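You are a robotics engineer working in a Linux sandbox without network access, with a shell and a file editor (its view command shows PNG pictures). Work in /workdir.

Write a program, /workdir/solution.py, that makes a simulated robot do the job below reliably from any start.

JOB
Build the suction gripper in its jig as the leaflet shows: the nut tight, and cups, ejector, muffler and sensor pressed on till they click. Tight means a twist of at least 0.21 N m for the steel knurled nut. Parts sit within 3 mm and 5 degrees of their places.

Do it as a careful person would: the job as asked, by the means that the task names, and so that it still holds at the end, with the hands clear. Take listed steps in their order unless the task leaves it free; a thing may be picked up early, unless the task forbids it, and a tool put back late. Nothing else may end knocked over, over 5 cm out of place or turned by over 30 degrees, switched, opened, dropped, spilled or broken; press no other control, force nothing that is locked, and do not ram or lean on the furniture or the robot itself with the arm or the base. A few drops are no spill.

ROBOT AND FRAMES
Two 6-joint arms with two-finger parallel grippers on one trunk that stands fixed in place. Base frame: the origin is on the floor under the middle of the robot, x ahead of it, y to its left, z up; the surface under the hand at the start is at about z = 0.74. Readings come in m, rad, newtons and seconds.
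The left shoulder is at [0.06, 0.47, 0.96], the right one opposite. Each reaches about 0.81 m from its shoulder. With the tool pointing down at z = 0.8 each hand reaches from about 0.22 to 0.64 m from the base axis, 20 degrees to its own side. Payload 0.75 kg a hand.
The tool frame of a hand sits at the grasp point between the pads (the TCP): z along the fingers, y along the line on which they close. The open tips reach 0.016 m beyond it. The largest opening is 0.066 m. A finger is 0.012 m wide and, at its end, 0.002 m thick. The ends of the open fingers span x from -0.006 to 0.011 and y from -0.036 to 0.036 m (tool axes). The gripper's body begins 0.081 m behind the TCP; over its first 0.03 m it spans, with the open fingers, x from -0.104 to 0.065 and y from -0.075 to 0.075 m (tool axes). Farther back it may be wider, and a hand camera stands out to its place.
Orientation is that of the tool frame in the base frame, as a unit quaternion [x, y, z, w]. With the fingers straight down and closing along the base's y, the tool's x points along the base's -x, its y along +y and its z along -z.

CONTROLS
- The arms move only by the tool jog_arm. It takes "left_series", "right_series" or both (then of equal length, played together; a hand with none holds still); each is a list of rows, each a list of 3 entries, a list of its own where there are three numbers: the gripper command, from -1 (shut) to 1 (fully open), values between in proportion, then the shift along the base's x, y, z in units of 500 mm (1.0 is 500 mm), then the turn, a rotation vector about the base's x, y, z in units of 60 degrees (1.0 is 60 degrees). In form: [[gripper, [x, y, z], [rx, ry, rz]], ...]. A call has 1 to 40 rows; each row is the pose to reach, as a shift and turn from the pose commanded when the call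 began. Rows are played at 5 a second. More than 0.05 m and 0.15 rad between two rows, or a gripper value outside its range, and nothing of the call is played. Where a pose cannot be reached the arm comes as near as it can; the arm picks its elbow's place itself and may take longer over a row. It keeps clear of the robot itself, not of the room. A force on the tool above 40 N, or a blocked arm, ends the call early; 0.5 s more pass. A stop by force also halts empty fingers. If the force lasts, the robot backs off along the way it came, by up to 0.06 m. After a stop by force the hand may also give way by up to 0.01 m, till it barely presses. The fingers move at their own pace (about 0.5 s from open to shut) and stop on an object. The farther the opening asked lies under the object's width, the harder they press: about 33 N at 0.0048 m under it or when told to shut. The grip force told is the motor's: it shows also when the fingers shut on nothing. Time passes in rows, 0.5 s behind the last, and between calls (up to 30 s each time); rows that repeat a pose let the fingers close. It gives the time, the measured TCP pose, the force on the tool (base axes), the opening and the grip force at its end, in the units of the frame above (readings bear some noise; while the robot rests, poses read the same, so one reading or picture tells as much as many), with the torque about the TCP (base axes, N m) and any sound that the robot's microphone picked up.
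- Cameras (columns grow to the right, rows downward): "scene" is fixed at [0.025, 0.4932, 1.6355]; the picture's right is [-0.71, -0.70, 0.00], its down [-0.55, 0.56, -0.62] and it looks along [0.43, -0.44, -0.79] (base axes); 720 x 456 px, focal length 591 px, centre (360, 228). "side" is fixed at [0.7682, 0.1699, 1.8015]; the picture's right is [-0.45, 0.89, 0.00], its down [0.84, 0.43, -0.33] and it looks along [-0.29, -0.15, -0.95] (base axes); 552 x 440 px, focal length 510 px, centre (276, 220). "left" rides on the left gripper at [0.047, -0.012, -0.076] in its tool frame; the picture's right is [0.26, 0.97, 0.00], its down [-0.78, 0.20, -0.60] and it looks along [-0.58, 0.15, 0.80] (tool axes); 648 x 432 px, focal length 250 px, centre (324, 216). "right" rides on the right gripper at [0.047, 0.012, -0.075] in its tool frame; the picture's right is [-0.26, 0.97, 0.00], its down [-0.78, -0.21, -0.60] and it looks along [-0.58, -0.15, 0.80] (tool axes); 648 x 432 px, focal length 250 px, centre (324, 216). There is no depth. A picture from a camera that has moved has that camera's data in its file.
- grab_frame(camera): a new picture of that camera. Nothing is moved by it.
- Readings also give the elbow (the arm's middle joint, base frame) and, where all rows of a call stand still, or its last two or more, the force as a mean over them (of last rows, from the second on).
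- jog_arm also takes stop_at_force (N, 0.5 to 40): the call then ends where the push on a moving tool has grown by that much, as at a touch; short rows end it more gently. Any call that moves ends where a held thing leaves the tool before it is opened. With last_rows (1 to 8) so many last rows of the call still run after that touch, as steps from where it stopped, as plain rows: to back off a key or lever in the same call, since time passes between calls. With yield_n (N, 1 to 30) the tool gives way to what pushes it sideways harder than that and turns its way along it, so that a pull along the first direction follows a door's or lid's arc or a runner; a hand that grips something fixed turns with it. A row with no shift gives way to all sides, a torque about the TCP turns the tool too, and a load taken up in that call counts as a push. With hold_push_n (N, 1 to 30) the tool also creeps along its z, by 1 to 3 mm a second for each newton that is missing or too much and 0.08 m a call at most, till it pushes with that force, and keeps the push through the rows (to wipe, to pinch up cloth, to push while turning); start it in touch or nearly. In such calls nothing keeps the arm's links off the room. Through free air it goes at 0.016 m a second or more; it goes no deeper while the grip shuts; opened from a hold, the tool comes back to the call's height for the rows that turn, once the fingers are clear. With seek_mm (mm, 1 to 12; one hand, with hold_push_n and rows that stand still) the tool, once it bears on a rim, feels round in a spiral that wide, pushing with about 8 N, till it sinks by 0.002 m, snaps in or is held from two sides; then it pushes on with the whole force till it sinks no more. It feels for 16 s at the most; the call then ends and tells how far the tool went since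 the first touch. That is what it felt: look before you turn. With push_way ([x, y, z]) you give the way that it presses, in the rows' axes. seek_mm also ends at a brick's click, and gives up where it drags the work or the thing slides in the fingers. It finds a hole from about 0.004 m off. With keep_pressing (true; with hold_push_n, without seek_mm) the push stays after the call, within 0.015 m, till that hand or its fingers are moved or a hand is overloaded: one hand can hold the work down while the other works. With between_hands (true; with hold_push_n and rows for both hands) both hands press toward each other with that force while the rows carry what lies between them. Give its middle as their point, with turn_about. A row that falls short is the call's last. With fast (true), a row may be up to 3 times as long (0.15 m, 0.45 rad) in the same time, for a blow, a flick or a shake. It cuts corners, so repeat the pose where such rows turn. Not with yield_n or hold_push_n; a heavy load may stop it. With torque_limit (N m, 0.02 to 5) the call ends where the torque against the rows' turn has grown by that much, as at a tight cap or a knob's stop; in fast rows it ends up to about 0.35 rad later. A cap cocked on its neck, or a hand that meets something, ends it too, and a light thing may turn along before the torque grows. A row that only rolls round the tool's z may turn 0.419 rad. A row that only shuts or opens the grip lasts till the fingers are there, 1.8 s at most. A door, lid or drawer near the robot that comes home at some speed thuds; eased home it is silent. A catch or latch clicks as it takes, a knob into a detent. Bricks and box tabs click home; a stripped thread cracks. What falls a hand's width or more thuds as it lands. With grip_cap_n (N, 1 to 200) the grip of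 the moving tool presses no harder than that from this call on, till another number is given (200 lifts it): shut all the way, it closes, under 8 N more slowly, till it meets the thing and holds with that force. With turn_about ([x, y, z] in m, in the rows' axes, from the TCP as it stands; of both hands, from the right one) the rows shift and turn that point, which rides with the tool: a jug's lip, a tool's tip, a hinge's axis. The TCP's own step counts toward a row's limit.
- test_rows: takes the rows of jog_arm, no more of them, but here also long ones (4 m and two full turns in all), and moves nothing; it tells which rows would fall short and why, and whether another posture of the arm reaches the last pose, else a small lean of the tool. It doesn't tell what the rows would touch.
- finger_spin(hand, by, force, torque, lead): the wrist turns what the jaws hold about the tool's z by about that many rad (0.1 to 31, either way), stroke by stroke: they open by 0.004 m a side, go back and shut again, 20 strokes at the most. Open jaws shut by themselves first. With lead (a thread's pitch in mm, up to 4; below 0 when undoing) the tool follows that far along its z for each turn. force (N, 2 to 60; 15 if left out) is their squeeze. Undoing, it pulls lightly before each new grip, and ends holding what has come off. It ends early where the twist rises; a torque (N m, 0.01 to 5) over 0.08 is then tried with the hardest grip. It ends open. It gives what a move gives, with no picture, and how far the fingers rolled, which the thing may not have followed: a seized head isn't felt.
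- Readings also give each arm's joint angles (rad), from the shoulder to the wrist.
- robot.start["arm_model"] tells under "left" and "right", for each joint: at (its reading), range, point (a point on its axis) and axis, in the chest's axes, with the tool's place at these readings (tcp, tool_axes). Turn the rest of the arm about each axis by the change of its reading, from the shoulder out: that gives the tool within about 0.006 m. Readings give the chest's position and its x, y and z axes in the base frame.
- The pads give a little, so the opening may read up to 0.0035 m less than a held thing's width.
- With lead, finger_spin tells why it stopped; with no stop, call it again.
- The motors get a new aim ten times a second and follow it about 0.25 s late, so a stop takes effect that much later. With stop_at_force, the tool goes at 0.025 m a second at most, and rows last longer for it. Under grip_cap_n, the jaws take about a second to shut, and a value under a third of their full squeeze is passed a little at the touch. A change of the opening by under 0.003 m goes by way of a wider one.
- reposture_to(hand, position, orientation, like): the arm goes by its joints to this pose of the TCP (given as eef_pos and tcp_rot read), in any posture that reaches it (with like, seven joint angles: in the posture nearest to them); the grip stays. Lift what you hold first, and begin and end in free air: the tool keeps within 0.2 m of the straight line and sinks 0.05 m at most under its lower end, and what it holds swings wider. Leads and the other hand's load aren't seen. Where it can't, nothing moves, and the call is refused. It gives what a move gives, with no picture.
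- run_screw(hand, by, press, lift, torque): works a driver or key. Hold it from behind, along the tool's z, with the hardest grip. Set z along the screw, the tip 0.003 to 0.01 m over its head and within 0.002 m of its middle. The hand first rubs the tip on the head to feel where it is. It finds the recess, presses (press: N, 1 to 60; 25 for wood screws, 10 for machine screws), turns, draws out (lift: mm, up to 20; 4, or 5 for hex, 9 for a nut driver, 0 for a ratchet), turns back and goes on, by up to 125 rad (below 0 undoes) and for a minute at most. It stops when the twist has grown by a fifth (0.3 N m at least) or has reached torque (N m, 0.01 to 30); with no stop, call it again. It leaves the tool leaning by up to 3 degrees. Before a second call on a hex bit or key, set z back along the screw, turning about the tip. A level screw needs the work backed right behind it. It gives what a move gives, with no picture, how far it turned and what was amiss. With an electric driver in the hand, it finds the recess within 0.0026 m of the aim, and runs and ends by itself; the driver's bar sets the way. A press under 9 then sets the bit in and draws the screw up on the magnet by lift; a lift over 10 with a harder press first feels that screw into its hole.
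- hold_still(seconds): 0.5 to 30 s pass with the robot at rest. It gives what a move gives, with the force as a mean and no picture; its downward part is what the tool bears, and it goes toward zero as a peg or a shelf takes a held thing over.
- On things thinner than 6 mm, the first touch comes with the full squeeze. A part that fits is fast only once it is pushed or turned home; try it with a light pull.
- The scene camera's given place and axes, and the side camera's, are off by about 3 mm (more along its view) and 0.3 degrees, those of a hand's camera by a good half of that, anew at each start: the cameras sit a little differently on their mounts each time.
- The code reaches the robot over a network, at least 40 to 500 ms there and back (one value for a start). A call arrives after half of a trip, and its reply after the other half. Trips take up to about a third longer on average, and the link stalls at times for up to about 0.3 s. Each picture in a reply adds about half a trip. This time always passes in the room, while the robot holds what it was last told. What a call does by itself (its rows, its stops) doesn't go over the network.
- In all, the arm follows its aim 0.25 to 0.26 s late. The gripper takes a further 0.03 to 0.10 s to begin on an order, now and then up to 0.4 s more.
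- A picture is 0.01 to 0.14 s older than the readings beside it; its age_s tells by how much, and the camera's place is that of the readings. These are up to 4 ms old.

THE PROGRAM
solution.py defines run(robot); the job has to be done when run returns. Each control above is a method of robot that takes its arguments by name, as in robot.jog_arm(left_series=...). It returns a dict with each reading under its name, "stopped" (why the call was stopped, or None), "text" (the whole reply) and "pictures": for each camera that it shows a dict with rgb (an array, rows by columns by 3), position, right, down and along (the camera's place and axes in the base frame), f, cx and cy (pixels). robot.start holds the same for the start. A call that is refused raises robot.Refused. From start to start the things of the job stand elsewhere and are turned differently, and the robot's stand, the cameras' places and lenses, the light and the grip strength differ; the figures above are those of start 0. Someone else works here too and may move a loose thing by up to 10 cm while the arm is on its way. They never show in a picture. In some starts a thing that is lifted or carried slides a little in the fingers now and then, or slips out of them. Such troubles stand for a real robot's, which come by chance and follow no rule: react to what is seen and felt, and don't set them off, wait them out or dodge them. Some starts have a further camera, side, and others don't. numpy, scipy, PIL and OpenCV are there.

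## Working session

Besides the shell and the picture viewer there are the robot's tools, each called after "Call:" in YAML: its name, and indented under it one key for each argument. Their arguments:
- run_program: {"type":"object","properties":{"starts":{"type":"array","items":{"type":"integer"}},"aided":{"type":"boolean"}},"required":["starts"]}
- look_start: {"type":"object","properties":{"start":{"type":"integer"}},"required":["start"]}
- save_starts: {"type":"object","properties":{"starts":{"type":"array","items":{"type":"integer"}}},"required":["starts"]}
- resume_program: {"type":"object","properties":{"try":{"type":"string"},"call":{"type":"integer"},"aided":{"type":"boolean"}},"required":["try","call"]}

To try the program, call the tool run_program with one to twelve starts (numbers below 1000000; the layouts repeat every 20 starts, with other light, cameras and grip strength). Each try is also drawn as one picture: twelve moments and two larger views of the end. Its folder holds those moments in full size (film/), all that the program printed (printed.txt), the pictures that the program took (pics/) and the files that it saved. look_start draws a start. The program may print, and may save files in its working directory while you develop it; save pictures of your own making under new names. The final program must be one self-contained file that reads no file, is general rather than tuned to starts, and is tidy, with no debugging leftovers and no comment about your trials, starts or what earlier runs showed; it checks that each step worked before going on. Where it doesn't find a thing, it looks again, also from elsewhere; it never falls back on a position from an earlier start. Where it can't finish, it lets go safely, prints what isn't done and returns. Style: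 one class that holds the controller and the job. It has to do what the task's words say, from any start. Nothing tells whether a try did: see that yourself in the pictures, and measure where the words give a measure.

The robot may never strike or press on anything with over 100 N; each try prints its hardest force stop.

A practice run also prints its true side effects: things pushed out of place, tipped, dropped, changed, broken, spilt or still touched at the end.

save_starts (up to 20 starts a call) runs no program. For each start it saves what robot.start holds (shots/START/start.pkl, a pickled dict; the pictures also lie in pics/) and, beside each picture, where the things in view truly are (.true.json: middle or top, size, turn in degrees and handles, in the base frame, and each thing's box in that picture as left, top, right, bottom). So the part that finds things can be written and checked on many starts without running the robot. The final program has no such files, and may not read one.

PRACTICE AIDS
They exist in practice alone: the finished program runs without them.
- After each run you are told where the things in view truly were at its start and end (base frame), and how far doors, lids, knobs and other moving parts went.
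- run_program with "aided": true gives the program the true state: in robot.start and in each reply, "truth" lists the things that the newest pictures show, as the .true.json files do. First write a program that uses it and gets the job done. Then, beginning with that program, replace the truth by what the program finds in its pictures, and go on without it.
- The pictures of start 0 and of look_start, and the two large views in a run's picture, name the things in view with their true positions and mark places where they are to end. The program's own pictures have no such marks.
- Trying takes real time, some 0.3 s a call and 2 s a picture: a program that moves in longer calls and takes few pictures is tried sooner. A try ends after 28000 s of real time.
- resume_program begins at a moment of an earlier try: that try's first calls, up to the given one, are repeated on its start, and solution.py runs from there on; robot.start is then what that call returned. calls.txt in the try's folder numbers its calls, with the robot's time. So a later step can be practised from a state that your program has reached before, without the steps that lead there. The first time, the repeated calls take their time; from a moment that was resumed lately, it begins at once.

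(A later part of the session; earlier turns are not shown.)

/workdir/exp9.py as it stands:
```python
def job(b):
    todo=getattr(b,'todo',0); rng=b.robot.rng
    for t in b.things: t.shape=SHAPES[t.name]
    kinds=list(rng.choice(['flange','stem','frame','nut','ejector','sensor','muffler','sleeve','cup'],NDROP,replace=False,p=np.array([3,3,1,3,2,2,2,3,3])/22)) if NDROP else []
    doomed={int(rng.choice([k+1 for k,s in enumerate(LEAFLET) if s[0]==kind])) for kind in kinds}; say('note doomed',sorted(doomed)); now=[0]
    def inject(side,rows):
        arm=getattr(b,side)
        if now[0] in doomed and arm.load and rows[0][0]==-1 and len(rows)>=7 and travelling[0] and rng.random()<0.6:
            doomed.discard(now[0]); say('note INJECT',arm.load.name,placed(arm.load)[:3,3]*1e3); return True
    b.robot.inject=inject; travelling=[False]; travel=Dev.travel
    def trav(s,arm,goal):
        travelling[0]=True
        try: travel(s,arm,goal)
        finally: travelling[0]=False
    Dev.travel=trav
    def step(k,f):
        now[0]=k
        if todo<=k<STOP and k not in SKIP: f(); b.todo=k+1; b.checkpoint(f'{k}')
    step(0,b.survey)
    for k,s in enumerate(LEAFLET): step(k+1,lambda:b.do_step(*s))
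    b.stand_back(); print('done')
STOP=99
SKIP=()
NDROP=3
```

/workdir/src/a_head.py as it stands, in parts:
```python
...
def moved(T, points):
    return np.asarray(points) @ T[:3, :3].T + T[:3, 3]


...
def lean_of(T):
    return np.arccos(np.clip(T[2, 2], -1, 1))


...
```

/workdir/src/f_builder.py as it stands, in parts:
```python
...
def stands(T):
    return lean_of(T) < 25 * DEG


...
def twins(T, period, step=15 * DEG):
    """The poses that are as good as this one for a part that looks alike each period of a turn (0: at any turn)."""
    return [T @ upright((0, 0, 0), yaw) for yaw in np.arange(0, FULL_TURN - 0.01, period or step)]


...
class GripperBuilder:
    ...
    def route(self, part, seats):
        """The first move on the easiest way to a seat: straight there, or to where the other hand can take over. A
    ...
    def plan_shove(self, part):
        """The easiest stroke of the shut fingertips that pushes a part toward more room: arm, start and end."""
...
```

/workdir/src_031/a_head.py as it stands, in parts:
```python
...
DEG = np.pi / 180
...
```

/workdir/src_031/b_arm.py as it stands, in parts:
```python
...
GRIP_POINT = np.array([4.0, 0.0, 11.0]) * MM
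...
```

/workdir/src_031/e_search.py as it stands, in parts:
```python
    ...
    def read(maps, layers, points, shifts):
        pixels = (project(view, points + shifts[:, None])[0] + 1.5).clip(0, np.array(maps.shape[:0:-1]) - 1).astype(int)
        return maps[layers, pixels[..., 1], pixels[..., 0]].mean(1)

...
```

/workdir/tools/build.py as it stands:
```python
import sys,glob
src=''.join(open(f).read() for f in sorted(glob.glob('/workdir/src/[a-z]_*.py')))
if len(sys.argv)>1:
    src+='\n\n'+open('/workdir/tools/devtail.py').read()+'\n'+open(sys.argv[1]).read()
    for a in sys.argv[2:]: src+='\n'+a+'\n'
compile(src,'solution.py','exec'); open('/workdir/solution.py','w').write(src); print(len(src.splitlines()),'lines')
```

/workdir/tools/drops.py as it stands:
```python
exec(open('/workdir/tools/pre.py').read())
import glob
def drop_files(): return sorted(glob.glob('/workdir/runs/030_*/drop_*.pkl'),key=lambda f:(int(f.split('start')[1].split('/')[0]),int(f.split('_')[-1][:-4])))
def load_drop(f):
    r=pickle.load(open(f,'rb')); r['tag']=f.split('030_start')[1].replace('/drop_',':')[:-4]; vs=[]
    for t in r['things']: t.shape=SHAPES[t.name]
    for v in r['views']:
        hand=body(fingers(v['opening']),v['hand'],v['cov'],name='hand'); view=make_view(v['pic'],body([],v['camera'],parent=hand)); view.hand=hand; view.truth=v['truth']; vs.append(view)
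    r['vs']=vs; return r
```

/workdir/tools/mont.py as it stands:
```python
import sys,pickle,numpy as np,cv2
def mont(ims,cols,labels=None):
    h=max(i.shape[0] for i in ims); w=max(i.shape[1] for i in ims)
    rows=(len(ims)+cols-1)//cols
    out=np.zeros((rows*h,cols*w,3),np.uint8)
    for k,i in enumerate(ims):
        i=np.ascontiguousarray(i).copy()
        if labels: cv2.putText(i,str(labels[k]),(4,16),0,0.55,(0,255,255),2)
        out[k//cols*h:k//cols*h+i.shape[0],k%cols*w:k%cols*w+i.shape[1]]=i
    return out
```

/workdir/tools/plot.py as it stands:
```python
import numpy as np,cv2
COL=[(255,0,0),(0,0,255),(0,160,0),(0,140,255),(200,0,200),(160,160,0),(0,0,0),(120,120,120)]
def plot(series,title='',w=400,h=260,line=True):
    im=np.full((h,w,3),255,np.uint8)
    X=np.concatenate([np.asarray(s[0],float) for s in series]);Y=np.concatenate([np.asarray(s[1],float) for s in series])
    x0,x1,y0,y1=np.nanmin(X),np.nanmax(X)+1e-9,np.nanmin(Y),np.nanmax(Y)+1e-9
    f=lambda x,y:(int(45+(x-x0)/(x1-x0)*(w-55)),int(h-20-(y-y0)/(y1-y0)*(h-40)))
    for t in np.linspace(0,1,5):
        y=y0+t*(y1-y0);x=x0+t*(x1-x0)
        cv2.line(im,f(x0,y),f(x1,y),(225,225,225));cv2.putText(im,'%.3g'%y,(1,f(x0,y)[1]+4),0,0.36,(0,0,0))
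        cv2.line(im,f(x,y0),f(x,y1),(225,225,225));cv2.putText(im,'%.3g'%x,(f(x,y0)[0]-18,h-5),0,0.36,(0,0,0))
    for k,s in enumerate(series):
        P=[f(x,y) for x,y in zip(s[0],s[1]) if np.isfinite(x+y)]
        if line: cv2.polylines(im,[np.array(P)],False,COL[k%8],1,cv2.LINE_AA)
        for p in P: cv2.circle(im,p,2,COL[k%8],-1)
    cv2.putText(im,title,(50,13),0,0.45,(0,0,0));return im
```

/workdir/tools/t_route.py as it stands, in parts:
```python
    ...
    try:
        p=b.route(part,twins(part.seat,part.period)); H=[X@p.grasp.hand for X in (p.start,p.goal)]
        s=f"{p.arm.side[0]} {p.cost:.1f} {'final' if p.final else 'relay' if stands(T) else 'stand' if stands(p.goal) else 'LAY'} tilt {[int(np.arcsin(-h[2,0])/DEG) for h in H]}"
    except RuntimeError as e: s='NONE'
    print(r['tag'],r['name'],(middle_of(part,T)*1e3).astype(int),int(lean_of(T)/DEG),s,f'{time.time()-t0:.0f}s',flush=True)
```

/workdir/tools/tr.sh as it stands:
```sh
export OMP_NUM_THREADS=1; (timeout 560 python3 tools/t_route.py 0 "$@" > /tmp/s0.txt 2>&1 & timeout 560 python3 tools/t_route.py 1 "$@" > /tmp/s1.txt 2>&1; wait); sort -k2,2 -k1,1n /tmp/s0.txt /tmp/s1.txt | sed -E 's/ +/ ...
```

```bash
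cd /workdir && cat src/e_search.py src/d_shapes.py
```

```text
# ---------------------------------------------------------------- finding things by their colours

# Logarithms of green over red, of blue over green and of the brightness over the mat's: means, then deviations.
TONES = {
    "mat": (0.22, 0, 0, 0.055, 0.04, 0.3), "plate": (0.01, 0.025, 0, 0.045, 0.04, 0.35),
    "black": (0.05, 0.14, -0.83, 0.06, 0.07, 0.22), "tray": (0.035, 0.11, -0.6, 0.06, 0.055, 0.18),
    "orange": (-0.58, -0.5, -0.15, 0.13, 0.13, 0.35), "red": (-0.78, 0.09, -0.4, 0.17, 0.08, 0.35),
    "blue": (0.48, 0.33, 0, 0.12, 0.07, 0.35), "yellow": (-0.15, -0.68, 0.2, 0.07, 0.19, 0.35),
    "white": (-0.01, -0.02, 0.55, 0.045, 0.04, 0.25), "alloy": (0, 0, 0.2, 0.05, 0.04, 0.35),
    "steel": (0.01, -0.01, 0.05, 0.06, 0.055, 0.45), "hole": (0, 0.08, -0.6, 0.3, 0.15, 0.4),
    "room": (0, 0, 0, 9, 9, 9), "finger": (0.04, 0.1, -0.6, 0.15, 0.15, 0.5),
    "brass": (-0.09, -0.18, 0, 0.06, 0.04, 0.45),
}


def likeness(view):
    """For each stuff and pixel, from 0 to 1, how well the pixel's colour suits that stuff."""
    if view.likeness is None:
        logs = np.log(cv2.GaussianBlur(view.image, (0, 0), 0.7) + 6)
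        tones = np.dstack([logs[..., 1] - logs[..., 0], logs[..., 2] - logs[..., 1], logs.mean(2)])
        on_mat = (np.abs(tones[..., 0] - 0.22) < 0.11) & (np.abs(tones[..., 1]) < 0.07)
        tones[..., 2] -= np.median(tones[..., 2][on_mat] if on_mat.sum() > 2000 else tones[..., 2])
        table = np.array([TONES[name] for name in COLOURS], np.float32)
        view.likeness = np.array([1 / (1 + (np.sum(((tones - t[:3]) / t[3:]) ** 2, 2) / 7) ** 2) for t in table])
    return view.likeness


def cloud_of(bodies):
    return np.vstack([moved(placed(b), part.corners) for b in bodies for part in b.shape])


def rendering(view, bodies, side=36):
    """A square grid of pixels over the bodies, with what each would show if nothing else were there."""
    eye = placed(view.camera)[:3, 3]
    corners = project(view, cloud_of(bodies))[0].clip(-400, 1100)
    low, high = corners.min(0), corners.max(0)
    rim = 0.14 * (high - low).min() + 2
    pixels = np.stack(np.meshgrid(*np.linspace(low - rim, high + rim, side).T), -1).reshape(-1, 2)
    lines = sight_lines(view, pixels)
    depth, stuff, _ = cast(eye, lines, bodies)
    return pixels, lines, depth, stuff


def resemblance(view, bodies, others):
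    """How well the colours suit the bodies where these should show, and what share of them should."""
    pixels, lines, depth, stuff = rendering(view, bodies)
    others = [b for b in others if not any(b is own for own in bodies)]
    shown = (depth < cast(placed(view.camera)[:3, 3], lines, others)[0] + 0.3 * MM) & inside(view, pixels, 1)
    shown &= np.isfinite(depth)
    if not shown.any():
        return 0.0, 0.0
    columns, rows = pixels[shown].round().astype(int).T
    weight = np.bincount(stuff[shown])[stuff[shown]] ** -0.3
    suits = likeness(view)[stuff[shown], rows, columns]
    return float(weight @ suits / weight.sum()), float(shown.sum() / np.isfinite(depth).sum())


def template(view, bodies):
    """Points on the bodies with their stuff, points just outside their outline, and points on their edges with the
    directions across these."""
    side = 28
    _, lines, depth, stuff = rendering(view, bodies, side)
    hit, edges = np.isfinite(depth), visible_edges(view, bodies, [])
    if hit.sum() < 8 or edges.weight.sum() < 3:
        return None
    mask = hit.reshape(side, side).astype(np.uint8)
    around = np.flatnonzero(cv2.dilate(mask, np.ones((5, 5))) > cv2.dilate(mask, np.ones((3, 3))))
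    around = around[evenly(np.ones(len(around)), 24)]
    chosen = np.flatnonzero(hit)[evenly(np.bincount(stuff[hit])[stuff[hit]] ** -0.5, 60)]
    eye = placed(view.camera)[:3, 3]
    within = eye + lines[chosen] * depth[chosen, None]
    keep_edges(edges, evenly(edges.weight * np.where(edges.outer, 1, 0.3), 40))
    on_edges, _, normals, _ = edge_pixels(view, edges)
    return SimpleNamespace(
        within=within, stuff=stuff[chosen], main=np.bincount(stuff[hit]).argmax(), edges=on_edges,
        beside=eye + lines[around] * ((within[:, 2].mean() - eye[2]) / lines[around, 2])[:, None],
        directions=(np.arctan2(normals[:, 1], normals[:, 0]) * 8 / np.pi).round().astype(int) % 8)


def covered(view, bodies, largest=np.inf):
    """The pixels that the bodies' solids take up, those over a radius left out."""
    mask = np.zeros(view.image.shape[:2], np.uint8)
    for thing in bodies:
        for part in thing.shape:
            pixels, depth = project(view, moved(placed(thing), part.corners))
            if depth.max() > 0.01 and part.radius < largest:
                cv2.fillConvexPoly(mask, cv2.convexHull(pixels.clip(-9000, 9000).astype(np.int32)), 1)
    return mask > 0


def edge_maps(view, hidden, reach):
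    """For eight directions and each pixel, from 0 to 1, how plainly an edge across that direction passes near."""
    smooth = cv2.GaussianBlur(view.image, (0, 0), 0.8)
    across, down = (cv2.Sobel(smooth, cv2.CV_32F, 1 - k, k, scale=0.125) for k in (0, 1))
    whole = np.sqrt(np.sum(across ** 2 + down ** 2, axis=2)) + 1e-6
    hidden, maps = cv2.dilate(hidden.astype(np.uint8), np.ones((3, 3))) > 0, []
    for angle in np.arange(8) * np.pi / 8:
        slope = np.linalg.norm(across * np.cos(angle) + down * np.sin(angle), axis=2)
        plain = np.where(hidden, 0.3, np.tanh(slope / view.light / 0.08) * (slope / whole) ** 12)
        maps.append(cv2.dilate(plain.astype(np.float32), np.ones((2 * reach + 1,) * 2)))
    return np.array(maps)


def likely_poses(view, bodies, rests, period, area, hidden, floor, count):
    """The poses of the first body that suit a picture's colours and edges best, for each way that it may rest on a
    floor, from a grid over an area and all turns."""
    leader, before = bodies[0], bodies[0].T
    leader.T = np.eye(4)
    cloud = cloud_of(bodies)
    radius, middle = np.ptp(cloud, axis=0).max() / 2, (cloud.min(0) + cloud.max(0)) / 2
    pitch = np.clip(0.17 * radius, 2.5 * MM, 9 * MM)
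    colours, edges = (np.pad(maps, ((0, 0), (1, 1), (1, 1)), constant_values=0.4) for maps in (
        np.where(hidden, np.float32(0.4), likeness(view)), edge_maps(view, hidden, int(0.7 * pitch / MM) + 1)))

    def read(maps, layers, points, shifts):
        pixels = (project(view, points + shifts[:, None])[0] + 1.5).clip(0, np.array(maps.shape[:0:-1]) - 1).astype(int)
        return maps[layers, pixels[..., 1], pixels[..., 0]].mean(1)

    grid = np.stack(np.meshgrid(np.arange(*area[0], pitch), np.arange(*area[1], pitch), [0]), -1).reshape(-1, 3)
    grid = grid[inside(view, project(view, grid + TABLE * UP)[0], 10)]
    tiles, poses = np.unique(np.floor((grid - [area[0][0], area[1][0], 0]) / 0.16), axis=0, return_inverse=True)[1].ravel(), []
    for rest in rests:
        turn, found = period if abs(rest[2, 2]) > 0.9 else 2 * np.pi, []
        for yaw in np.linspace(0, turn, max(1, int(turn * radius / pitch / 1.7)), endpoint=False):
            axes = rot_z(yaw) @ rest
            for places in (grid[tiles == k] - axes @ middle * [1, 1, 0] for k in np.unique(tiles)):
                places[:, 2] = resting_height(leader.shape, axes, places, floor)
                leader.T = pose(np.median(places, axis=0), axes)
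                shifts, model = places - leader.T[:3, 3], template(view, bodies)
                if model is None:
                    continue
                merit = (read(colours, model.stuff, model.within, shifts) * read(edges, model.directions, model.edges, shifts)
                         * (1 - 0.5 * read(colours, model.main, model.beside, shifts)))
                for _ in range(count):
                    found.append((merit.max(), pose(places[merit.argmax()], axes)))
                    merit[np.linalg.norm(places - places[merit.argmax()], axis=1) < radius] = 0
        kept = []
        for merit, T in sorted(found, key=lambda entry: -entry[0]):
            steps = [twist_between(T, other) for _, other in kept]
            if len(kept) < count and all(np.linalg.norm(s[:3]) + radius * np.linalg.norm(s[3:]) > 0.8 * radius for s in steps):
                kept.append((merit, T))
        poses += kept
    leader.T = before
    return sorted(poses, key=lambda entry: -entry[0])


def resting_spread(T, period, shift_mm, turn_deg, sink_mm=0.15, lean_deg=0.15):
    """Covariance, in its own axes, of a thing that may slide and turn on a level face. A round one keeps its axes."""
    axes = np.kron(np.eye(2), T[:3, :3])
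    axes[:, 5] *= bool(period)
    return axes.T @ spread([shift_mm, shift_mm, sink_mm], [lean_deg, lean_deg, turn_deg]) @ axes + spread(0.01, 0.1)


def held_spread(T, shift_mm, turn_deg):
    """Covariance, in its own axes, of a thing in the hand that may slide between the pads and pivot on them."""
    grip = inverse(T) @ pose(GRIP_POINT)
    axes = np.kron(np.eye(2), grip[:3, :3])
    axes[:3, 3:] = np.cross(grip[:3, 3], grip[:3, :3].T).T
    return axes @ spread([shift_mm, 0.4, shift_mm], [0.7, turn_deg, 0.7]) @ axes.T


def boss_merits(view, flange, others, yaws):
    """How well a picture of the flange from below bears out each of some turns of its square boss."""
    copy = body(flange.shape, placed(flange), spread(3, [1, 1, 0.1]))
    align(view, [copy], [copy], others)
    centred, copy.cov, merits = copy.T, spread(1, [1, 1, 0.1]), []
    for yaw in yaws:
        copy.T = centred
        edges = visible_edges(view, [copy, body(BOSS, upright((0, 0, 0), yaw), parent=copy)], others)
        keep_edges(edges, (edges.owner == 0) | (edges.points[:, 2] < 7.9 * MM))
        own = edges.owner == 1
        edges.weight = np.where(own, np.minimum(edge_pixels(view, edges)[3] / 3, 1), edges.weight / 2)
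        refine([(view, edges)], [copy], [centred], (2, 1.5, 1, 0.7, 0.7))
        merits.append(edges.weight[own] @ edges.match[own] / edges.weight[own].sum() if own.any() else 0.0)
    return np.array(merits)


# ---------------------------------------------------------------- the things, in mm from the middle of their foot

TABLE = 0.74
STEM_PLACES = [(31, -90), (-31, -90), (48, 90), (-48, 90)]
TRAY_COLUMNS = (-82.5, -27.5, 27.5, 82.5)


def mark(x, y, z, stuff):
    return block(x, y, (z - 0.1, z + 0.1), stuff)


def slab(x, y, height, stuff):
    """A plate whose sides lie in shadow."""
    return [block((-x, x), (-y, y), (height - 0.5, height), stuff),
            block((0.3 - x, x - 0.3), (0.3 - y, y - 0.3), (0, height - 0.5), "hole", foot=False)]


def jig_shape():
    shape = slab(76, 122, 10, "plate") + [mark((-68, -56), (-35.2, 35.2), 10, "white")]
    for at in STEM_PLACES:
        shape += turned([(10, 12.7), (31.2, 12.7)], "black", at)
    for side in (1, -1):
        for inner, z in ((15.6, (10, 16.3)), (17.1, (16.3, 17.8))):
            wall = sorted((side * inner, side * 23.25))
            shape += [block(wall, (-20, 20), z, "black"), block((-20, 20), wall, z, "black")]
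        for y in (113, -113):
            shape += turned([(10, 4.1), (12.5, 4.1)], "steel", (side * 66.9, y))
    return shape


def tray_shape():
    rings = [turned([(8, 11.75), (14.1, 11.75)], "hole", (60, y))[0] for y in TRAY_COLUMNS]
    return slab(90, 114.5, 8, "tray") + rings


def frame_shape():
    shape = [block((-22, 22), (-76, 76), (0, 8), "orange"), block((-61, 61), (76, 104), (0, 8), "orange"),
             block((-44, 44), (-104, -76), (0, 8), "orange")] + disc(5.4, 8, "hole")
    for at in STEM_PLACES:
        shape += disc(4.7, 8, "hole", at)
    for y, stuff in ((52, "black"), (-52, "yellow")):
        shape.append(mark((-18, 18), (y - 11, y + 11), 8, stuff))
        for x, radius in ((-10, 3.5), (11, 2.4)):
            shape += turned([(8, radius), (13.8, radius), (15, radius - 1.2)], "steel", (x, y))
    return shape


def stand_shape():
    return [block((-35, 35), y, (0, 14), "white") for y in ((-65, -55), (55, 65))] + [block((-6, 6), (-55, 55), (0, 3), "white")]


def ejector_shape():
    return ([block((-18.65, 18.65), (-11.8, 11.8), (0, 25), "black"), mark((-14.9, -6.5), (-8.2, 8.2), 25, "white"),
             block((-31, -19), (-5.5, 5.5), (10.5, 21.5), "finger", foot=False)])


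def sensor_shape():
    return ([block((-17.85, 17.85), (-12.9, 12.9), (0, 23.8), "yellow"), mark((0, 12.6), (-9.9, 9.9), 23.8, "black")]
            + disc(2.7, 24.1, "hole", (-9.6, 6.05)) + disc(2.7, 24.1, "hole", (-9.6, -6.05)))


SHAPES = {
    "jig": jig_shape(),
    "tray": tray_shape(),
    "frame": frame_shape(),
    "stand": stand_shape(),
    "ejector": ejector_shape(),
    "sensor": sensor_shape(),
    "holder": [block((-20, 20), (-20, 20), (0, 14), "black")],
    "flange": (turned([(9, 28), (19, 28), (20, 27), (20, 20), (33, 20), (34, 19)], "alloy")
               + turned([(34, 4.7), (52.3, 4.7), (54, 3.9)], "steel")),
    "stem": (turned([(0, 7.2), (1, 8), (21, 8), (22, 7)], "brass")
             + turned([(22, 3.95), (59.3, 3.95), (62, 2.2)], "steel")),
    "nut": (turned([(0, 9), (3.5, 9)], "hole", rims=False) + turned([(3.55, 15.9), (14.8, 15.9)], "steel")
            + disc(5.35, 14.8, "hole") + disc(9, 0.05, "steel") + disc(5.35, 0, "hole")),
    "muffler": (turned([(0, 3), (1.2, 3.85), (12, 3.85), (12, 7.6), (17.4, 7.6)], "black")
                + turned([(17.4, 7.5), (39.8, 7.5), (42.1, 6.1)], "steel")),
    "sleeve": turned([(0, 8.85), (19.6, 8.85)], "red") + disc(4.4, 19.6, "hole") + disc(4.4, 0, "hole"),
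    "cup": (turned([(0, 8.4), (13, 8.4), (15.9, 14), (18, 10), (23.9, 15), (26.4, 10), (31, 15.6), (32, 15.6)], "blue")
            + disc(4.2, 0, "hole")),
}
BOSS = [block((-14.6, 14.6), (-14.6, 14.6), (0, 8), "alloy")]


# ---------------------------------------------------------------- the hand, in mm in the tool's axes

FINGER = ([(-1.1, 0, 16), (8.5, 0, 16.2), (-1.1, 2.5, 15.7), (8.6, 2.5, 15.7), (-14, 3.4, -20), (16, 17.5, -20),
           (-29, 8, -63), (27, 8, -65), (-29, 20, -59), (25, 28, -54)],
          [(28.3, 8.5, -49), (28, 26, -47.6), (32.2, 8, -54), (28, 28, -54), (31.4, 8.3, -65), (28, 26, -60),
           (25, 8.4, -73), (13, 26, -72), (-22, 9, -76), (-22, 30, -76), (20.5, 7.6, -43), (18, 26, -46)])
FINGER_LINES = np.array([[(8.58, 2.52, 15.73), (15.92, 17.48, -20)], [(-1.07, -0.15, 15.94), (-13.98, 3.4, -20)],
                         [(8.36, -0.02, 16.19), (-1.07, -0.15, 15.94)]])


def fingers(opening):
    return [solid((np.array(part) + [0, opening / MM / 2, 0]) * [1, side, 1], "finger")
            for part in FINGER for side in (1, -1)]


def hand_body(side):
    """The rail, the wrist and the two camera mounts."""
    rail = [(x * w, y * reach, z) for w, reach in ((36, 25), (24, 75)) for x in (1, -1) for y in (1, -1)
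            for z in (-79, -111)]
    eye = [(x, y * (1 if side == "right" else -1), z) for y in (0, 26)
           for x, z in ((65.5, -81), (51, -70.5), (36, -85), (55, -96))]
    return [solid(rail, "finger"), solid(eye, "finger"), block((-104, -30), (-24, 24), (-135, -82), "finger"),
            block((-38, 38), (-38, 38), (-225, -111), "finger")]


def finger_edges(view, hand, opening):
    """Samples of the fingertips' straight edges, with their normals pointing off the finger."""
    sides = np.repeat([1, -1], 54)[:, None] * [0, 1, 0] + [1, 0, 1]
    shares = [(np.arange(count) + 0.7) / (count + 0.4) for count in (24, 24, 6)]
    points = np.vstack([a + (b - a) * share[:, None] for (a, b), share in zip(FINGER_LINES, shares)] * 2)
    steps = np.vstack([np.tile(b - a, (len(share), 1)) for (a, b), share in zip(FINGER_LINES, shares)] * 2)
    edges = SimpleNamespace(bodies=[hand], points=(points * MM + [0, opening / 2, 0]) * sides,
                            steps=steps * sides * MM / 24, owner=np.zeros(108, int), weight=np.ones(108),
                            filter=np.tile(unit(np.array([0.3, 1, 1])), (108, 1)), signed=np.ones(108, bool),
                            outer=np.ones(108, bool))
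    _, pixels, normals, _ = edge_pixels(view, edges)
    cores = project(view, moved(placed(hand), np.array([3 * MM, opening / 2 + 5 * MM, -8 * MM]) * sides))[0]
    edges.steps *= np.sign(np.sum((pixels - cores) * normals, axis=1))[:, None]
    return edges


def skin(shape):
    """Points all over the edges and tops of some solids."""
    points = []
    for part in shape:
        low, high = part.corners.min(0), part.corners.max(0)
        spans = [np.linspace(a, b, int((b - a) / (10 * MM)) + 2) for a, b in zip(low[:2], high[:2])]
        top = np.stack(np.meshgrid(*spans, [high[2]]), -1).reshape(-1, 3)
        points += [part.corners, top[depth_in(part, top) > -1e-5]]
    return np.vstack(points)


def depth_in(part, points):
    return -(points @ part.planes[:, :3].T + part.planes[:, 3]).max(1)


def gap_to(shape, T, cloud):
    """How far some solids at a pose stay from the table and from a cloud of points, up to 4 cm."""
    local, gap = moved(inverse(T), cloud), 0.04
    for part in shape:
        near = local[np.sum((local - part.middle) ** 2, axis=1) < (part.radius + gap) ** 2]
        gap = min(gap, moved(T, part.corners)[:, 2].min() - TABLE, -depth_in(part, near).max(initial=-1))
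    return gap


def relief(bodies):
    """A function that gives the height of the highest thing, or of the table, at some points."""
    heights = np.full((800, 500), TABLE, np.float32)

    def cells(points):
        return ((points[..., :2] + [0, 0.8]) / (2 * MM)).round().clip(0, [499, 799]).astype(np.int32)

    for corners in sorted((moved(placed(b), part.corners) for b in bodies for part in b.shape), key=lambda c: c[:, 2].max()):
        cv2.fillConvexPoly(heights, cv2.convexHull(cells(corners)), corners[:, 2].max())
    return lambda points: heights[cells(points)[..., 1], cells(points)[..., 0]]


def resting_height(shape, axes, places, floor):
    """How high the foot of some solids, turned to these axes, lies when they rest on a floor at each of some places."""
    corners = np.vstack([part.corners for part in shape] + [np.zeros(3)]) @ axes.T
    low = corners[corners[:, 2] < corners[:, 2].min() + 12 * MM]
    low = low[np.argsort(low[:, 2])][::len(low) // 50 + 1]
    return (floor(np.asarray(places)[..., None, :] + low) - low[:, 2]).max(-1)
```

```bash
cd /workdir && python3 tools/build.py exp9.py NDROP=0 && ls runs/029_start4/cp_* | head -3 && time timeout 500 python3 tools/mock.py runs/029_start4/cp_40.pkl 2>&1 | tail -70 | cut -c1-170
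```

```text
2139 lines
runs/029_start4/cp_129.pkl
runs/029_start4/cp_177.pkl
runs/029_start4/cp_201.pkl
route right frame 2.7 final tilt [18.01 18.  ] heading [-4.77 -0.58] to [539.44  33.11 784.  ] cpu 0.1
note insert frame right True tries 1 end [-2.1 -2.1 -6.9] lean 1.8 call 162
note release frame True 
=== 6 165 clock 335 cpu 7
route right nut 6.8 relay tilt [14. 14.] heading [30. 60.] to [380.   -0.  740.1] cpu 0.9
note set_down nut lean 0   call 180
route left nut 2.4 final tilt [30. 30.] heading [-60.   -45.58] to [539.44  33.11 800.5 ] cpu 0.5
note insert nut left True tries 1 end [-2.2 -0.  -3.2] lean 0.5 call 189
note release nut True 
note twist 0.5 height 0.0 call 251
=== 7 252 clock 528 cpu 9
route right ejector 10.8 relay tilt [10. 10.] heading [-14.19   0.  ] to [386.18  -0.   740.  ] cpu 1.7
note set_down ejector lean 0   call 268
route left ejector 4.5 final tilt [26. 26.] heading [-0.02 -0.58] to [539.96  85.11 792.  ] cpu 0.2
note insert ejector left True tries 1 end [-4.6  4.4 -9.8] lean 1.6 call 279
note release ejector True 
=== 8 282 clock 608 cpu 12
route right sensor 10.6 relay tilt [14.01 14.  ] heading [40.71 60.  ] to [380.  -0. 740.] cpu 1.5
note set_down sensor lean 0   call 297
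route right sensor 6.1 final tilt [30. 30.] heading [60.   -0.58] to [538.92 -18.88 792.  ] cpu 1.3
note insert sensor right True tries 1 end [ -4.3  -4.9 -11.2] lean 1.8 call 307
note release sensor True 
=== 9 310 clock 677 cpu 15
route right muffler 6.7 relay tilt [26. 26.] heading [ 4.75 60.  ] to [380.  -0. 740.] cpu 0.8
note set_down muffler lean 0   call 327
route left muffler 1.4 final tilt [30. 30.] heading [-60.   -45.58] to [545.96  85.05 805.  ] cpu 0.5
note insert muffler left True tries 1 end [-11.6  -1.4 -19.6] lean 3.0 call 338
note release muffler True 
=== 10 341 clock 759 cpu 16
route left sleeve 7.1 relay tilt [17.87 18.  ] heading [-27.15 -60.  ] to [380.   -0.  740.1] cpu 1.0
note set_down sleeve lean 0   call 358
route right sleeve 2.6 final tilt [30. 30.] heading [60.02 44.42] to [569.53 -57.19 792.  ] cpu 0.5
note insert sleeve right True tries 1 end [-4.2  0.4 -7.3] lean 2.9 call 370
note release sleeve True 
=== 11 373 clock 840 cpu 18
route left sleeve 5.5 relay tilt [17.87 18.  ] heading [-27.15 -60.  ] to [380.   -0.  740.1] cpu 1.0
note set_down sleeve lean 0   call 390
route right sleeve 1.0 final tilt [26. 26.] heading [60.   44.42] to [507.54 -56.57 792.  ] cpu 0.4
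note insert sleeve right True tries 1 end [-3.8  0.2 -6.2] lean 2.6 call 401
note release sleeve True 
=== 12 404 clock 923 cpu 20
route left sleeve 2.4 final tilt [21.89 22.  ] heading [-12.15 -30.58] to [588.34 122.63 792.  ] cpu 0.3
note insert sleeve left True tries 1 end [-5.1  0.2 -8.1] lean 2.0 call 416
note release sleeve True 
=== 13 419 clock 963 cpu 21
route left sleeve 0.3 final tilt [13.89 14.  ] heading [-12.15 -45.58] to [492.35 123.59 792.  ] cpu 0.2
note insert sleeve left True tries 1 end [-1.7 -0.2 -4.6] lean 1.9 call 431
note release sleeve True 
=== 14 434 clock 1001 cpu 21
route left cup 7.1 relay tilt [13.87 14.  ] heading [-27.15 -60.  ] to [380.   -0.  740.1] cpu 0.9
note set_down cup lean 0   call 449
route right cup 2.6 final tilt [30. 30.] heading [60.05 44.42] to [569.53 -57.19 812.  ] cpu 0.5
note insert cup right True tries 1 end [-11.9   1.3 -21.4] lean 3.2 call 461
note release cup True 
=== 15 464 clock 1078 cpu 23
route left cup 5.6 relay tilt [13.89 14.  ] heading [-12.15 -60.  ] to [380.   -0.  740.1] cpu 0.9
note set_down cup lean 0   call 481
route right cup 1.0 final tilt [26. 26.] heading [60.07 44.42] to [507.54 -56.57 812.  ] cpu 0.4
note insert cup right True tries 1 end [-11.2   0.3 -18.6] lean 2.9 call 492
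note release cup True 
=== 16 495 clock 1158 cpu 25
route left cup 3.4 final tilt [21.87 22.  ] heading [-27.15 -30.58] to [588.34 122.63 812.  ] cpu 0.3
note insert cup left True tries 1 end [ -7.7   0.5 -17.6] lean 2.7 call 507
note release cup True 
=== 17 510 clock 1197 cpu 25
route left cup 0.4 final tilt [13.91 14.  ] heading [  2.85 -45.58] to [492.35 123.59 812.  ] cpu 0.3
note insert cup left True tries 1 end [ -9.1  -0.9 -15.1] lean 2.4 call 522
note release cup True 
=== 18 525 clock 1235 cpu 26
done
real	0m25.438s
user	0m25.495s
sys	0m0.077s
```

```bash
cd /workdir && cat tools/t_search.py tools/dev.py; ls runs/031_start103/cp_*; grep -n "note\|=== " runs/031_start103/log.txt | cut -c1-200 | tail -30
```

```text
exec(open('/workdir/tools/drops.py').read())
import sys,time,os
def builder(r):
    b=GripperBuilder.__new__(GripperBuilder); b.things=list(r['things']); b.jig=r['jig']
    part=b.add(r['name']); return b,part
def truth_err(r,T,view):
    S=SHAPES[r['name']]; c=np.vstack([p.corners for p in S]+[np.zeros(3)]); mid=moved(T,(c.min(0)+c.max(0))/2)
    ts=[t for v in r['vs'] for t in v.truth if t['name'].split()[-1]==r['name']]
    if not ts: return None
    t=min(ts,key=lambda t:np.linalg.norm(moved(r['to_mine'],t['centre'])-mid))
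    return (mid-moved(r['to_mine'],t['centre']))*1e3,t['tilt']
def draw(view,part,T,known,size=(90,70,2)):
    b=body(part.shape,T); e=visible_edges(view,[b],known); px=edge_pixels(view,e)[1]
    c=project(view,moved(T,[0,0,0.015]))[0]; w,h,z=size
    if part.name=='frame': w,h,z=w*4,h*4,z/4
    x0=int(np.clip(c[0]-w/2,0,view.image.shape[1]-w));y0=int(np.clip(c[1]-h/2,0,view.image.shape[0]-h))
    im=view.image[y0:y0+h,x0:x0+w]; im=cv2.resize(np.clip(im*min(2.5,115/im.mean()),0,255).astype(np.uint8)[...,::-1],None,fx=z,fy=z,interpolation=cv2.INTER_CUBIC)
    for p in px[::2]: cv2.circle(im,tuple(((p-[x0,y0]+0.5)*z).astype(int)),0,(0,255,0),-1)
    return im[::-1,::-1].copy()
if __name__=='__main__':
    out=[]
    for f in drop_files()[int(sys.argv[1])::2]:
        r=load_drop(f)
        if len(sys.argv)>2 and r['name'] not in sys.argv[2:] and r['tag'] not in sys.argv[2:]: continue
        b,part=builder(r); t0=time.time()
        res=b.match(r['vs'][0],part,((0.22,0.70),(-0.56,0.58))) if not os.environ.get('FAST') else pickle.load(open(f'/tmp/id_{r["tag"]}.pkl','rb'))['res']; t1=time.time()
        s=''
        for m,T in res[:3]:
            e=truth_err(r,T,None); s+=f" {m:.2f}{'?' if e is None else '*' if np.linalg.norm(e[0])<12 else '-'}"
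        spot=r.get('spot',r['drop'][:3,3]) if r['name'] not in('muffler','sensor') or not res else res[0][1][:3,3]
        m,T=b.identify(r['vs'][1:],part,spot); e=truth_err(r,T,None) if T is not None else None
        print(r['tag'].ljust(7),r['name'].ljust(7),s,f'| {m:.2f}','lean %.0f'%(lean_of(T)/DEG) if T is not None else '','' if e is None else f'true {e[1]} err {e[0].round(0)}',"margin %.2f"%(max([f[0] for f in b.fits[1:] if f[2][:3,2]@T[:3,2]<0.8]+[0])/max(f[0] for f in b.fits)) if T is not None else '',flush=True)
        pickle.dump(dict(res=res,m=m,T=T),open(f'/tmp/id_{r["tag"]}.pkl','wb'))
import sys,pickle,json,glob
sys.path.insert(0,'/workdir/tools')
from mont import mont
from plot import plot
for _f in sorted(glob.glob('/workdir/src/[a-e]_*.py')): exec(compile(open(_f).read(),_f,'exec'))
np.set_printoptions(linewidth=200,suppress=True,precision=3)
def cam_pose(c):
    R=np.array([c['right'],c['down'],c['along']],float).T; u,_,v=np.linalg.svd(R); return pose(c['position'],u@v)
def overlay(view,edges,zoom=2,crop=None,flip=True):
    im=cv2.resize(np.clip(view.image*min(2.0,110/view.image.mean()),0,255).astype(np.uint8)[...,::-1],None,fx=zoom,fy=zoom,interpolation=cv2.INTER_CUBIC)
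    for e in (edges if isinstance(edges,list) else [edges]):
        if len(e.points)==0: continue
        px=edge_pixels(view,e)[1]; m=getattr(e,'match',np.zeros(len(px)))
        for p,k,s in zip(px,m,e.signed):
            cv2.circle(im,tuple(((p+0.5)*zoom*16-8).astype(int)),12 if zoom>2 else 9,(0,255,0) if k>0.4 else ((0,0,255) if s else (255,0,255)),-1,cv2.LINE_AA,4)
    if crop is not None:
        (x,y),w,h=crop; x0=int(np.clip(x-w/2,0,view.image.shape[1]-w));y0=int(np.clip(y-h/2,0,view.image.shape[0]-h))
        im=im[int(y0*zoom):int((y0+h)*zoom),int(x0*zoom):int((x0+w)*zoom)]
    return im[::-1,::-1] if flip else im
runs/031_start103/cp_101.pkl
runs/031_start103/cp_108.pkl
runs/031_start103/cp_115.pkl
runs/031_start103/cp_122.pkl
runs/031_start103/cp_129.pkl
runs/031_start103/cp_136.pkl
runs/031_start103/cp_143.pkl
runs/031_start103/cp_38.pkl
runs/031_start103/cp_50.pkl
runs/031_start103/cp_59.pkl
runs/031_start103/cp_66.pkl
runs/031_start103/cp_73.pkl
runs/031_start103/cp_80.pkl
runs/031_start103/cp_87.pkl
runs/031_start103/cp_94.pkl
152:100 note identify flange near [349.01 -64.33 757.44] 0.57 (array([376.49, -66.72, 776.93]), 127)
153:note found [376.49 -66.72 776.93] lean 127 true [353.82 -65.3  760.  ] yaw -47.0 tilt 127 d [-1.09 -0.51 -0.8 ]
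154:note find_again flange call 100 RuntimeError: no hand can bring the flange to its place true [353.82 -65.3  760.  ] yaw -47.0 tilt 127 d [-1.09 -0.51 -0.8 ]
155:=== checkpoint lost 101 clock 441.2 cpu 253 wall 1152
165:107 note identify flange near [349.23 -64.14 757.75] 0.59 (array([376.41, -66.75, 776.9 ]), 127)
166:note found [376.41 -66.75 776.9 ] lean 127 true [353.82 -65.3  760.  ] yaw -47.0 tilt 127 d [-0.99 -0.42 -0.81]
167:note find_again flange call 107 RuntimeError: no hand can bring the flange to its place true [353.82 -65.3  760.  ] yaw -47.0 tilt 127 d [-0.99 -0.42 -0.81]
168:=== checkpoint lost 108 clock 478.1 cpu 277 wall 1220
178:114 note identify flange near [348.97 -64.37 757.44] 0.58 (array([375.43, -66.83, 776.7 ]), 127)
179:note found [375.43 -66.83 776.7 ] lean 127 true [353.82 -65.3  760.  ] yaw -47.0 tilt 127 d [-0.01 -0.31 -0.6 ]
180:note find_again flange call 114 RuntimeError: no hand can bring the flange to its place true [353.82 -65.3  760.  ] yaw -47.0 tilt 127 d [-0.01 -0.31 -0.6 ]
181:=== checkpoint lost 115 clock 515.0 cpu 300 wall 1289
191:121 note identify flange near [349.05 -64.49 757.44] 0.58 (array([375.35, -66.91, 776.75]), 127)
192:note found [375.35 -66.91 776.75] lean 127 true [353.82 -65.3  760.  ] yaw -47.0 tilt 127 d [ 0.07 -0.22 -0.65]
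193:note find_again flange call 121 RuntimeError: no hand can bring the flange to its place true [353.82 -65.3  760.  ] yaw -47.0 tilt 127 d [ 0.07 -0.22 -0.65]
194:=== checkpoint lost 122 clock 549.2 cpu 321 wall 1338
204:128 note identify flange near [349.1  -64.45 757.44] 0.59 (array([376.46, -66.75, 776.95]), 127)
205:note found [376.46 -66.75 776.95] lean 127 true [353.82 -65.3  760.  ] yaw -47.0 tilt 127 d [-1.05 -0.44 -0.84]
206:note find_again flange call 128 RuntimeError: no hand can bring the flange to its place true [353.82 -65.3  760.  ] yaw -47.0 tilt 127 d [-1.05 -0.44 -0.84]
207:=== checkpoint lost 129 clock 582.1 cpu 340 wall 1396
217:135 note identify flange near [349.14 -64.46 757.44] 0.59 (array([376.53, -66.85, 776.98]), 127)
218:note found [376.53 -66.85 776.98] lean 127 true [353.82 -65.3  760.  ] yaw -47.0 tilt 127 d [-1.1  -0.36 -0.9 ]
219:note find_again flange call 135 RuntimeError: no hand can bring the flange to its place true [353.82 -65.3  760.  ] yaw -47.0 tilt 127 d [-1.1  -0.36 -0.9 ]
220:=== checkpoint lost 136 clock 616.0 cpu 360 wall 1446
230:142 note identify flange near [349.28 -64.23 757.75] 0.58 (array([375.51, -66.84, 776.64]), 127)
231:note found [375.51 -66.84 776.64] lean 127 true [353.82 -65.3  760.  ] yaw -47.0 tilt 127 d [-0.11 -0.42 -0.54]
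232:note find_again flange call 142 RuntimeError: no hand can bring the flange to its place true [353.82 -65.3  760.  ] yaw -47.0 tilt 127 d [-0.11 -0.42 -0.54]
233:=== checkpoint lost 143 clock 650.2 cpu 381 wall 1497
243:149 note identify flange near [349.1  -64.34 757.42] 0.58 (array([376.55, -66.93, 777.04]), 127)
244:note found [376.55 -66.93 777.04] lean 127 true [353.82 -65.3  760.  ] yaw -47.0 tilt 127 d [-1.16 -0.27 -0.91]
```

```bash
cd /workdir && python3 - <<'E'
s=open('tools/t_route.py').read()
a=s.index("    try:\n        p=b.route"); b=s.index("    print(r['tag']")
s=s[:a]+'''    p=b.route(part,twins(part.seat,part.period))
    if np.isfinite(p.cost):
        H=[X@p.grasp.hand for X in (p.start,p.goal)]
        s=f"{p.arm.side[0]} {p.cost:.1f} {'final' if p.final else 'relay' if stands(T) else 'stand' if stands(p.goal) else 'LAY'} to{int(lean_of(p.goal)/DEG)} tilt {[int(np.arcsin(-h[2,0])/DEG) for h in H]}"
    else:
        t1=time.time(); arm,st,en=b.plan_shove(part)
        s='NONE shove '+('none' if arm is None else f"{arm.side} {(moved(st,GRIP_POINT)*1e3).round()} -> {(moved(en,GRIP_POINT)*1e3).round()}")+f' ({time.time()-t1:.0f}s)'
'''+s[b:]
open('tools/t_route.py','w').write(s)
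E
ls /tmp/id_* | wc -l; time bash tools/tr.sh
```

```text
78
 ~~~~~~~~^^^
 ~^^^^^^^^
 File "/workdir/tools/t_route.py", line 17, in <module>
 File "/workdir/tools/t_route.py", line 8, in prepared
KeyError: 'spot'
Traceback (most recent call last):
0:118 cup [458 -142 753] 71 NONE shove right [ 441. -142. 769.] -> [ 479. -156. 769.] (0s) 5s
1:123 cup [380 -2 756] 0 l 0.5 final to0 tilt [17, 18] 0s
2:148 cup [524 -220 754] 79 r 6.8 stand to0 tilt [-29, 49] 1s
3:259 cup [444 153 756] 179 l 11.7 LAY to90 tilt [-34, 54] 5s
3:326 cup [548 174 756] 56 l 2.7 stand to0 tilt [-31, 24] 1s
5:1803 cup [392 24 756] 0 l 0.5 final to0 tilt [17, 18] 0s
5:256 cup [385 15 756] 0 l 0.4 final to0 tilt [17, 18] 0s
7:301 cup [527 188 758] 85 l 11.8 LAY to85 tilt [14, 14] 26s
7:345 cup [446 121 756] 0 l 0.4 final to0 tilt [14, 14] 0s
9:270 cup [452 192 756] 0 l 0.4 final to0 tilt [14, 14] 0s
9:329 cup [362 201 756] 179 l 7.7 LAY to90 tilt [49, -39] 4s
14:287 cup [389 33 756] 0 l 0.4 final to0 tilt [14, 13] 0s
14:373 cup [381 234 765] 0 l 0.4 final to0 tilt [14, 14] 0s
15:223 cup [461 300 764] 0 l 0.4 final to0 tilt [14, 14] 0s
16:119 cup [489 -347 755] 83 r 7.3 stand to0 tilt [-38, 45] 0s
18:291 cup [321 82 756] 179 r 7.5 LAY to90 tilt [50, -39] 5s
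7:322 ejector [403 -129 752] 0 r 11.0 relay to0 tilt [10, 9] 2s
9:310 ejector [389 2 752] 0 l 5.5 final to0 tilt [26, 26] 0s
14:309 ejector [378 -19 752] 0 l 5.3 final to0 tilt [26, 25] 0s
18:331 ejector [394 -10 752] 0 l 4.9 final to0 tilt [26, 26] 0s
0:139 flange [413 -89 771] 0 l 2.8 final to0 tilt [37, 37] 0s
1:363 flange [388 -126 771] 0 l 4.5 final to0 tilt [38, 38] 0s
2:108 flange [469 39 781] 0 l 2.4 final to0 tilt [34, 34] 0s
15:140 flange [468 37 781] 0 l 2.1 final to0 tilt [34, 34] 0s
16:138 flange [289 -149 771] 0 r 6.9 final to0 tilt [41, 42] 1s
0:282 frame [544 23 778] 0 r 4.2 final to0 tilt [25, 25] 0s
1:384 frame [515 2 772] 7 r 3.1 final to0 tilt [20, 22] 0s
2:253 frame [579 -263 761] 0 r 1.9 final to0 tilt [17, 18] 0s
15:245 frame [528 84 767] 10 r 7.1 final to0 tilt [38, 30] 1s
16:220 frame [602 -32 760] 8 r 3.7 final to0 tilt [25, 34] 0s
3:302 muffler [398 33 747] 90 r 8.3 stand to0 tilt [45, -44] 2s
7:280 muffler [567 -245 747] 89 r 16.4 LAY to89 tilt [0, 0] 31s
9:353 muffler [576 -236 747] 89 r 10.5 stand to0 tilt [44, -44] 1s
14:330 muffler [509 -343 747] 89 r 8.4 stand to0 tilt [44, -44] 1s
3:384 nut [500 -229 747] 0 r 6.6 final to0 tilt [38, 38] 1s
5:276 nut [476 -214 747] 0 r 5.8 final to0 tilt [30, 29] 0s
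7:383 nut [501 -204 747] 179 r 8.0 LAY to90 tilt [50, -39] 3s
9:413 nut [477 -140 747] 0 r 6.7 final to0 tilt [38, 37] 1s
14:412 nut [441 12 747] 0 l 3.0 final to0 tilt [29, 30] 1s
18:393 nut [486 -28 757] 0 l 2.8 final to0 tilt [37, 38] 1s
 spot=r['spot']; part.seat=None; m,T=b.identify(r['vs'][1:],part,spot); pickle.dump(dict(res=[(m,T)],m=m,T=T),open(f'/tmp/id_{r["tag"]}.pkl','wb'))
3:403 sensor [394 -23 752] 0 r 6.2 final to0 tilt [30, 30] 1s
5:296 sensor [409 -70 752] 0 r 4.8 final to0 tilt [26, 26] 0s
0:263 sleeve [512 -31 759] 0 l 4.6 final to0 tilt [34, 33] 1s
1:165 sleeve [457 204 748] 90 l 13.8 LAY to90 tilt [-5, -5] 19s
2:234 sleeve [479 -36 759] 0 l 2.9 final to0 tilt [34, 33] 0s
3:345 sleeve [481 215 758] 0 l 0.3 final to0 tilt [14, 13] 0s
3:364 sleeve [468 198 758] 0 l 0.3 final to0 tilt [14, 13] 0s
5:1783 sleeve [295 31 748] 90 r 12.0 stand to0 tilt [55, -35] 1s
5:1821 sleeve [474 156 748] 90 NONE shove left [503. 157. 749.] -> [457. 157. 749.] (0s) 5s
7:258 sleeve [464 86 759] 0 l 1.2 final to0 tilt [18, 18] 0s
7:364 sleeve [276 295 748] 90 l 7.8 stand to0 tilt [-35, 54] 0s
9:373 sleeve [455 109 749] 0 l 0.6 final to0 tilt [14, 13] 0s
9:392 sleeve [456 163 749] 0 l 0.4 final to0 tilt [14, 14] 0s
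14:352 sleeve [565 135 801] 0 l 1.0 final to0 tilt [26, 26] 0s
14:431 sleeve [424 103 749] 0 l 0.3 final to0 tilt [14, 14] 0s
15:118 sleeve [399 -203 748] 90 r 16.6 LAY to90 tilt [10, 10] 18s
16:199 sleeve [400 23 749] 0 l 0.4 final to0 tilt [14, 14] 0s
18:310 sleeve [447 96 748] 93 l 16.1 LAY to93 tilt [-21, -21] 30s
18:351 sleeve [611 178 748] 90 l 15.7 LAY to90 tilt [24, 24] 16s
0:181 stem [563 -64 802] 0 r 7.5 relay to0 tilt [26, 26] 1s
0:221 stem [392 42 747] 89 l 9.2 stand to0 tilt [49, -39] 1s
0:58 stem [494 229 747] 91 l 14.0 stand to0 tilt [46, -44] 23s
0:78 stem [523 132 757] 91 NONE shove left [488. 90. 759.] -> [537. 131. 759.] (1s) 4s
1:146 stem [529 185 746] 90 l 16.7 LAY to90 tilt [20, 20] 26s
1:185 stem [544 246 779] 0 l 1.1 final to0 tilt [10, 10] 0s
1:82 stem [535 -112 751] 103 r 15.6 stand to0 tilt [-43, 60] 19s
2:170 stem [404 113 747] 91 l 8.8 stand to0 tilt [51, -39] 2s
2:191 stem [479 154 747] 91 NONE shove left [501. 140. 759.] -> [484. 169. 759.] (0s) 4s
2:62 stem [380 129 744] 96 l 13.1 stand to0 tilt [-36, 59] 25s
2:84 stem [532 82 757] 89 l 16.8 LAY to89 tilt [20, 20] 29s
15:182 stem [507 -7 757] 89 r 15.5 LAY to89 tilt [25, 25] 15s
15:204 stem [487 130 822] 3 l 1.2 final to0 tilt [11, 13] 0s
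15:59 stem [536 190 748] 89 l 13.8 LAY to89 tilt [0, 0] 25s
15:78 stem [521 135 781] 0 l 2.0 final to0 tilt [13, 13] 0s
16:158 stem [526 245 779] 0 l 0.9 final to0 tilt [10, 9] 0s
16:178 stem [563 167 748] 109 l 1.9 LAY to90 tilt [24, 4] 0s
16:57 stem [318 -19 747] 91 r 17.1 LAY to91 tilt [13, 13] 30s
16:78 stem [578 351 779] 0 l 1.0 final to0 tilt [10, 9] 0s
real	3m22.594s
user	6m32.849s
sys	0m0.282s
```

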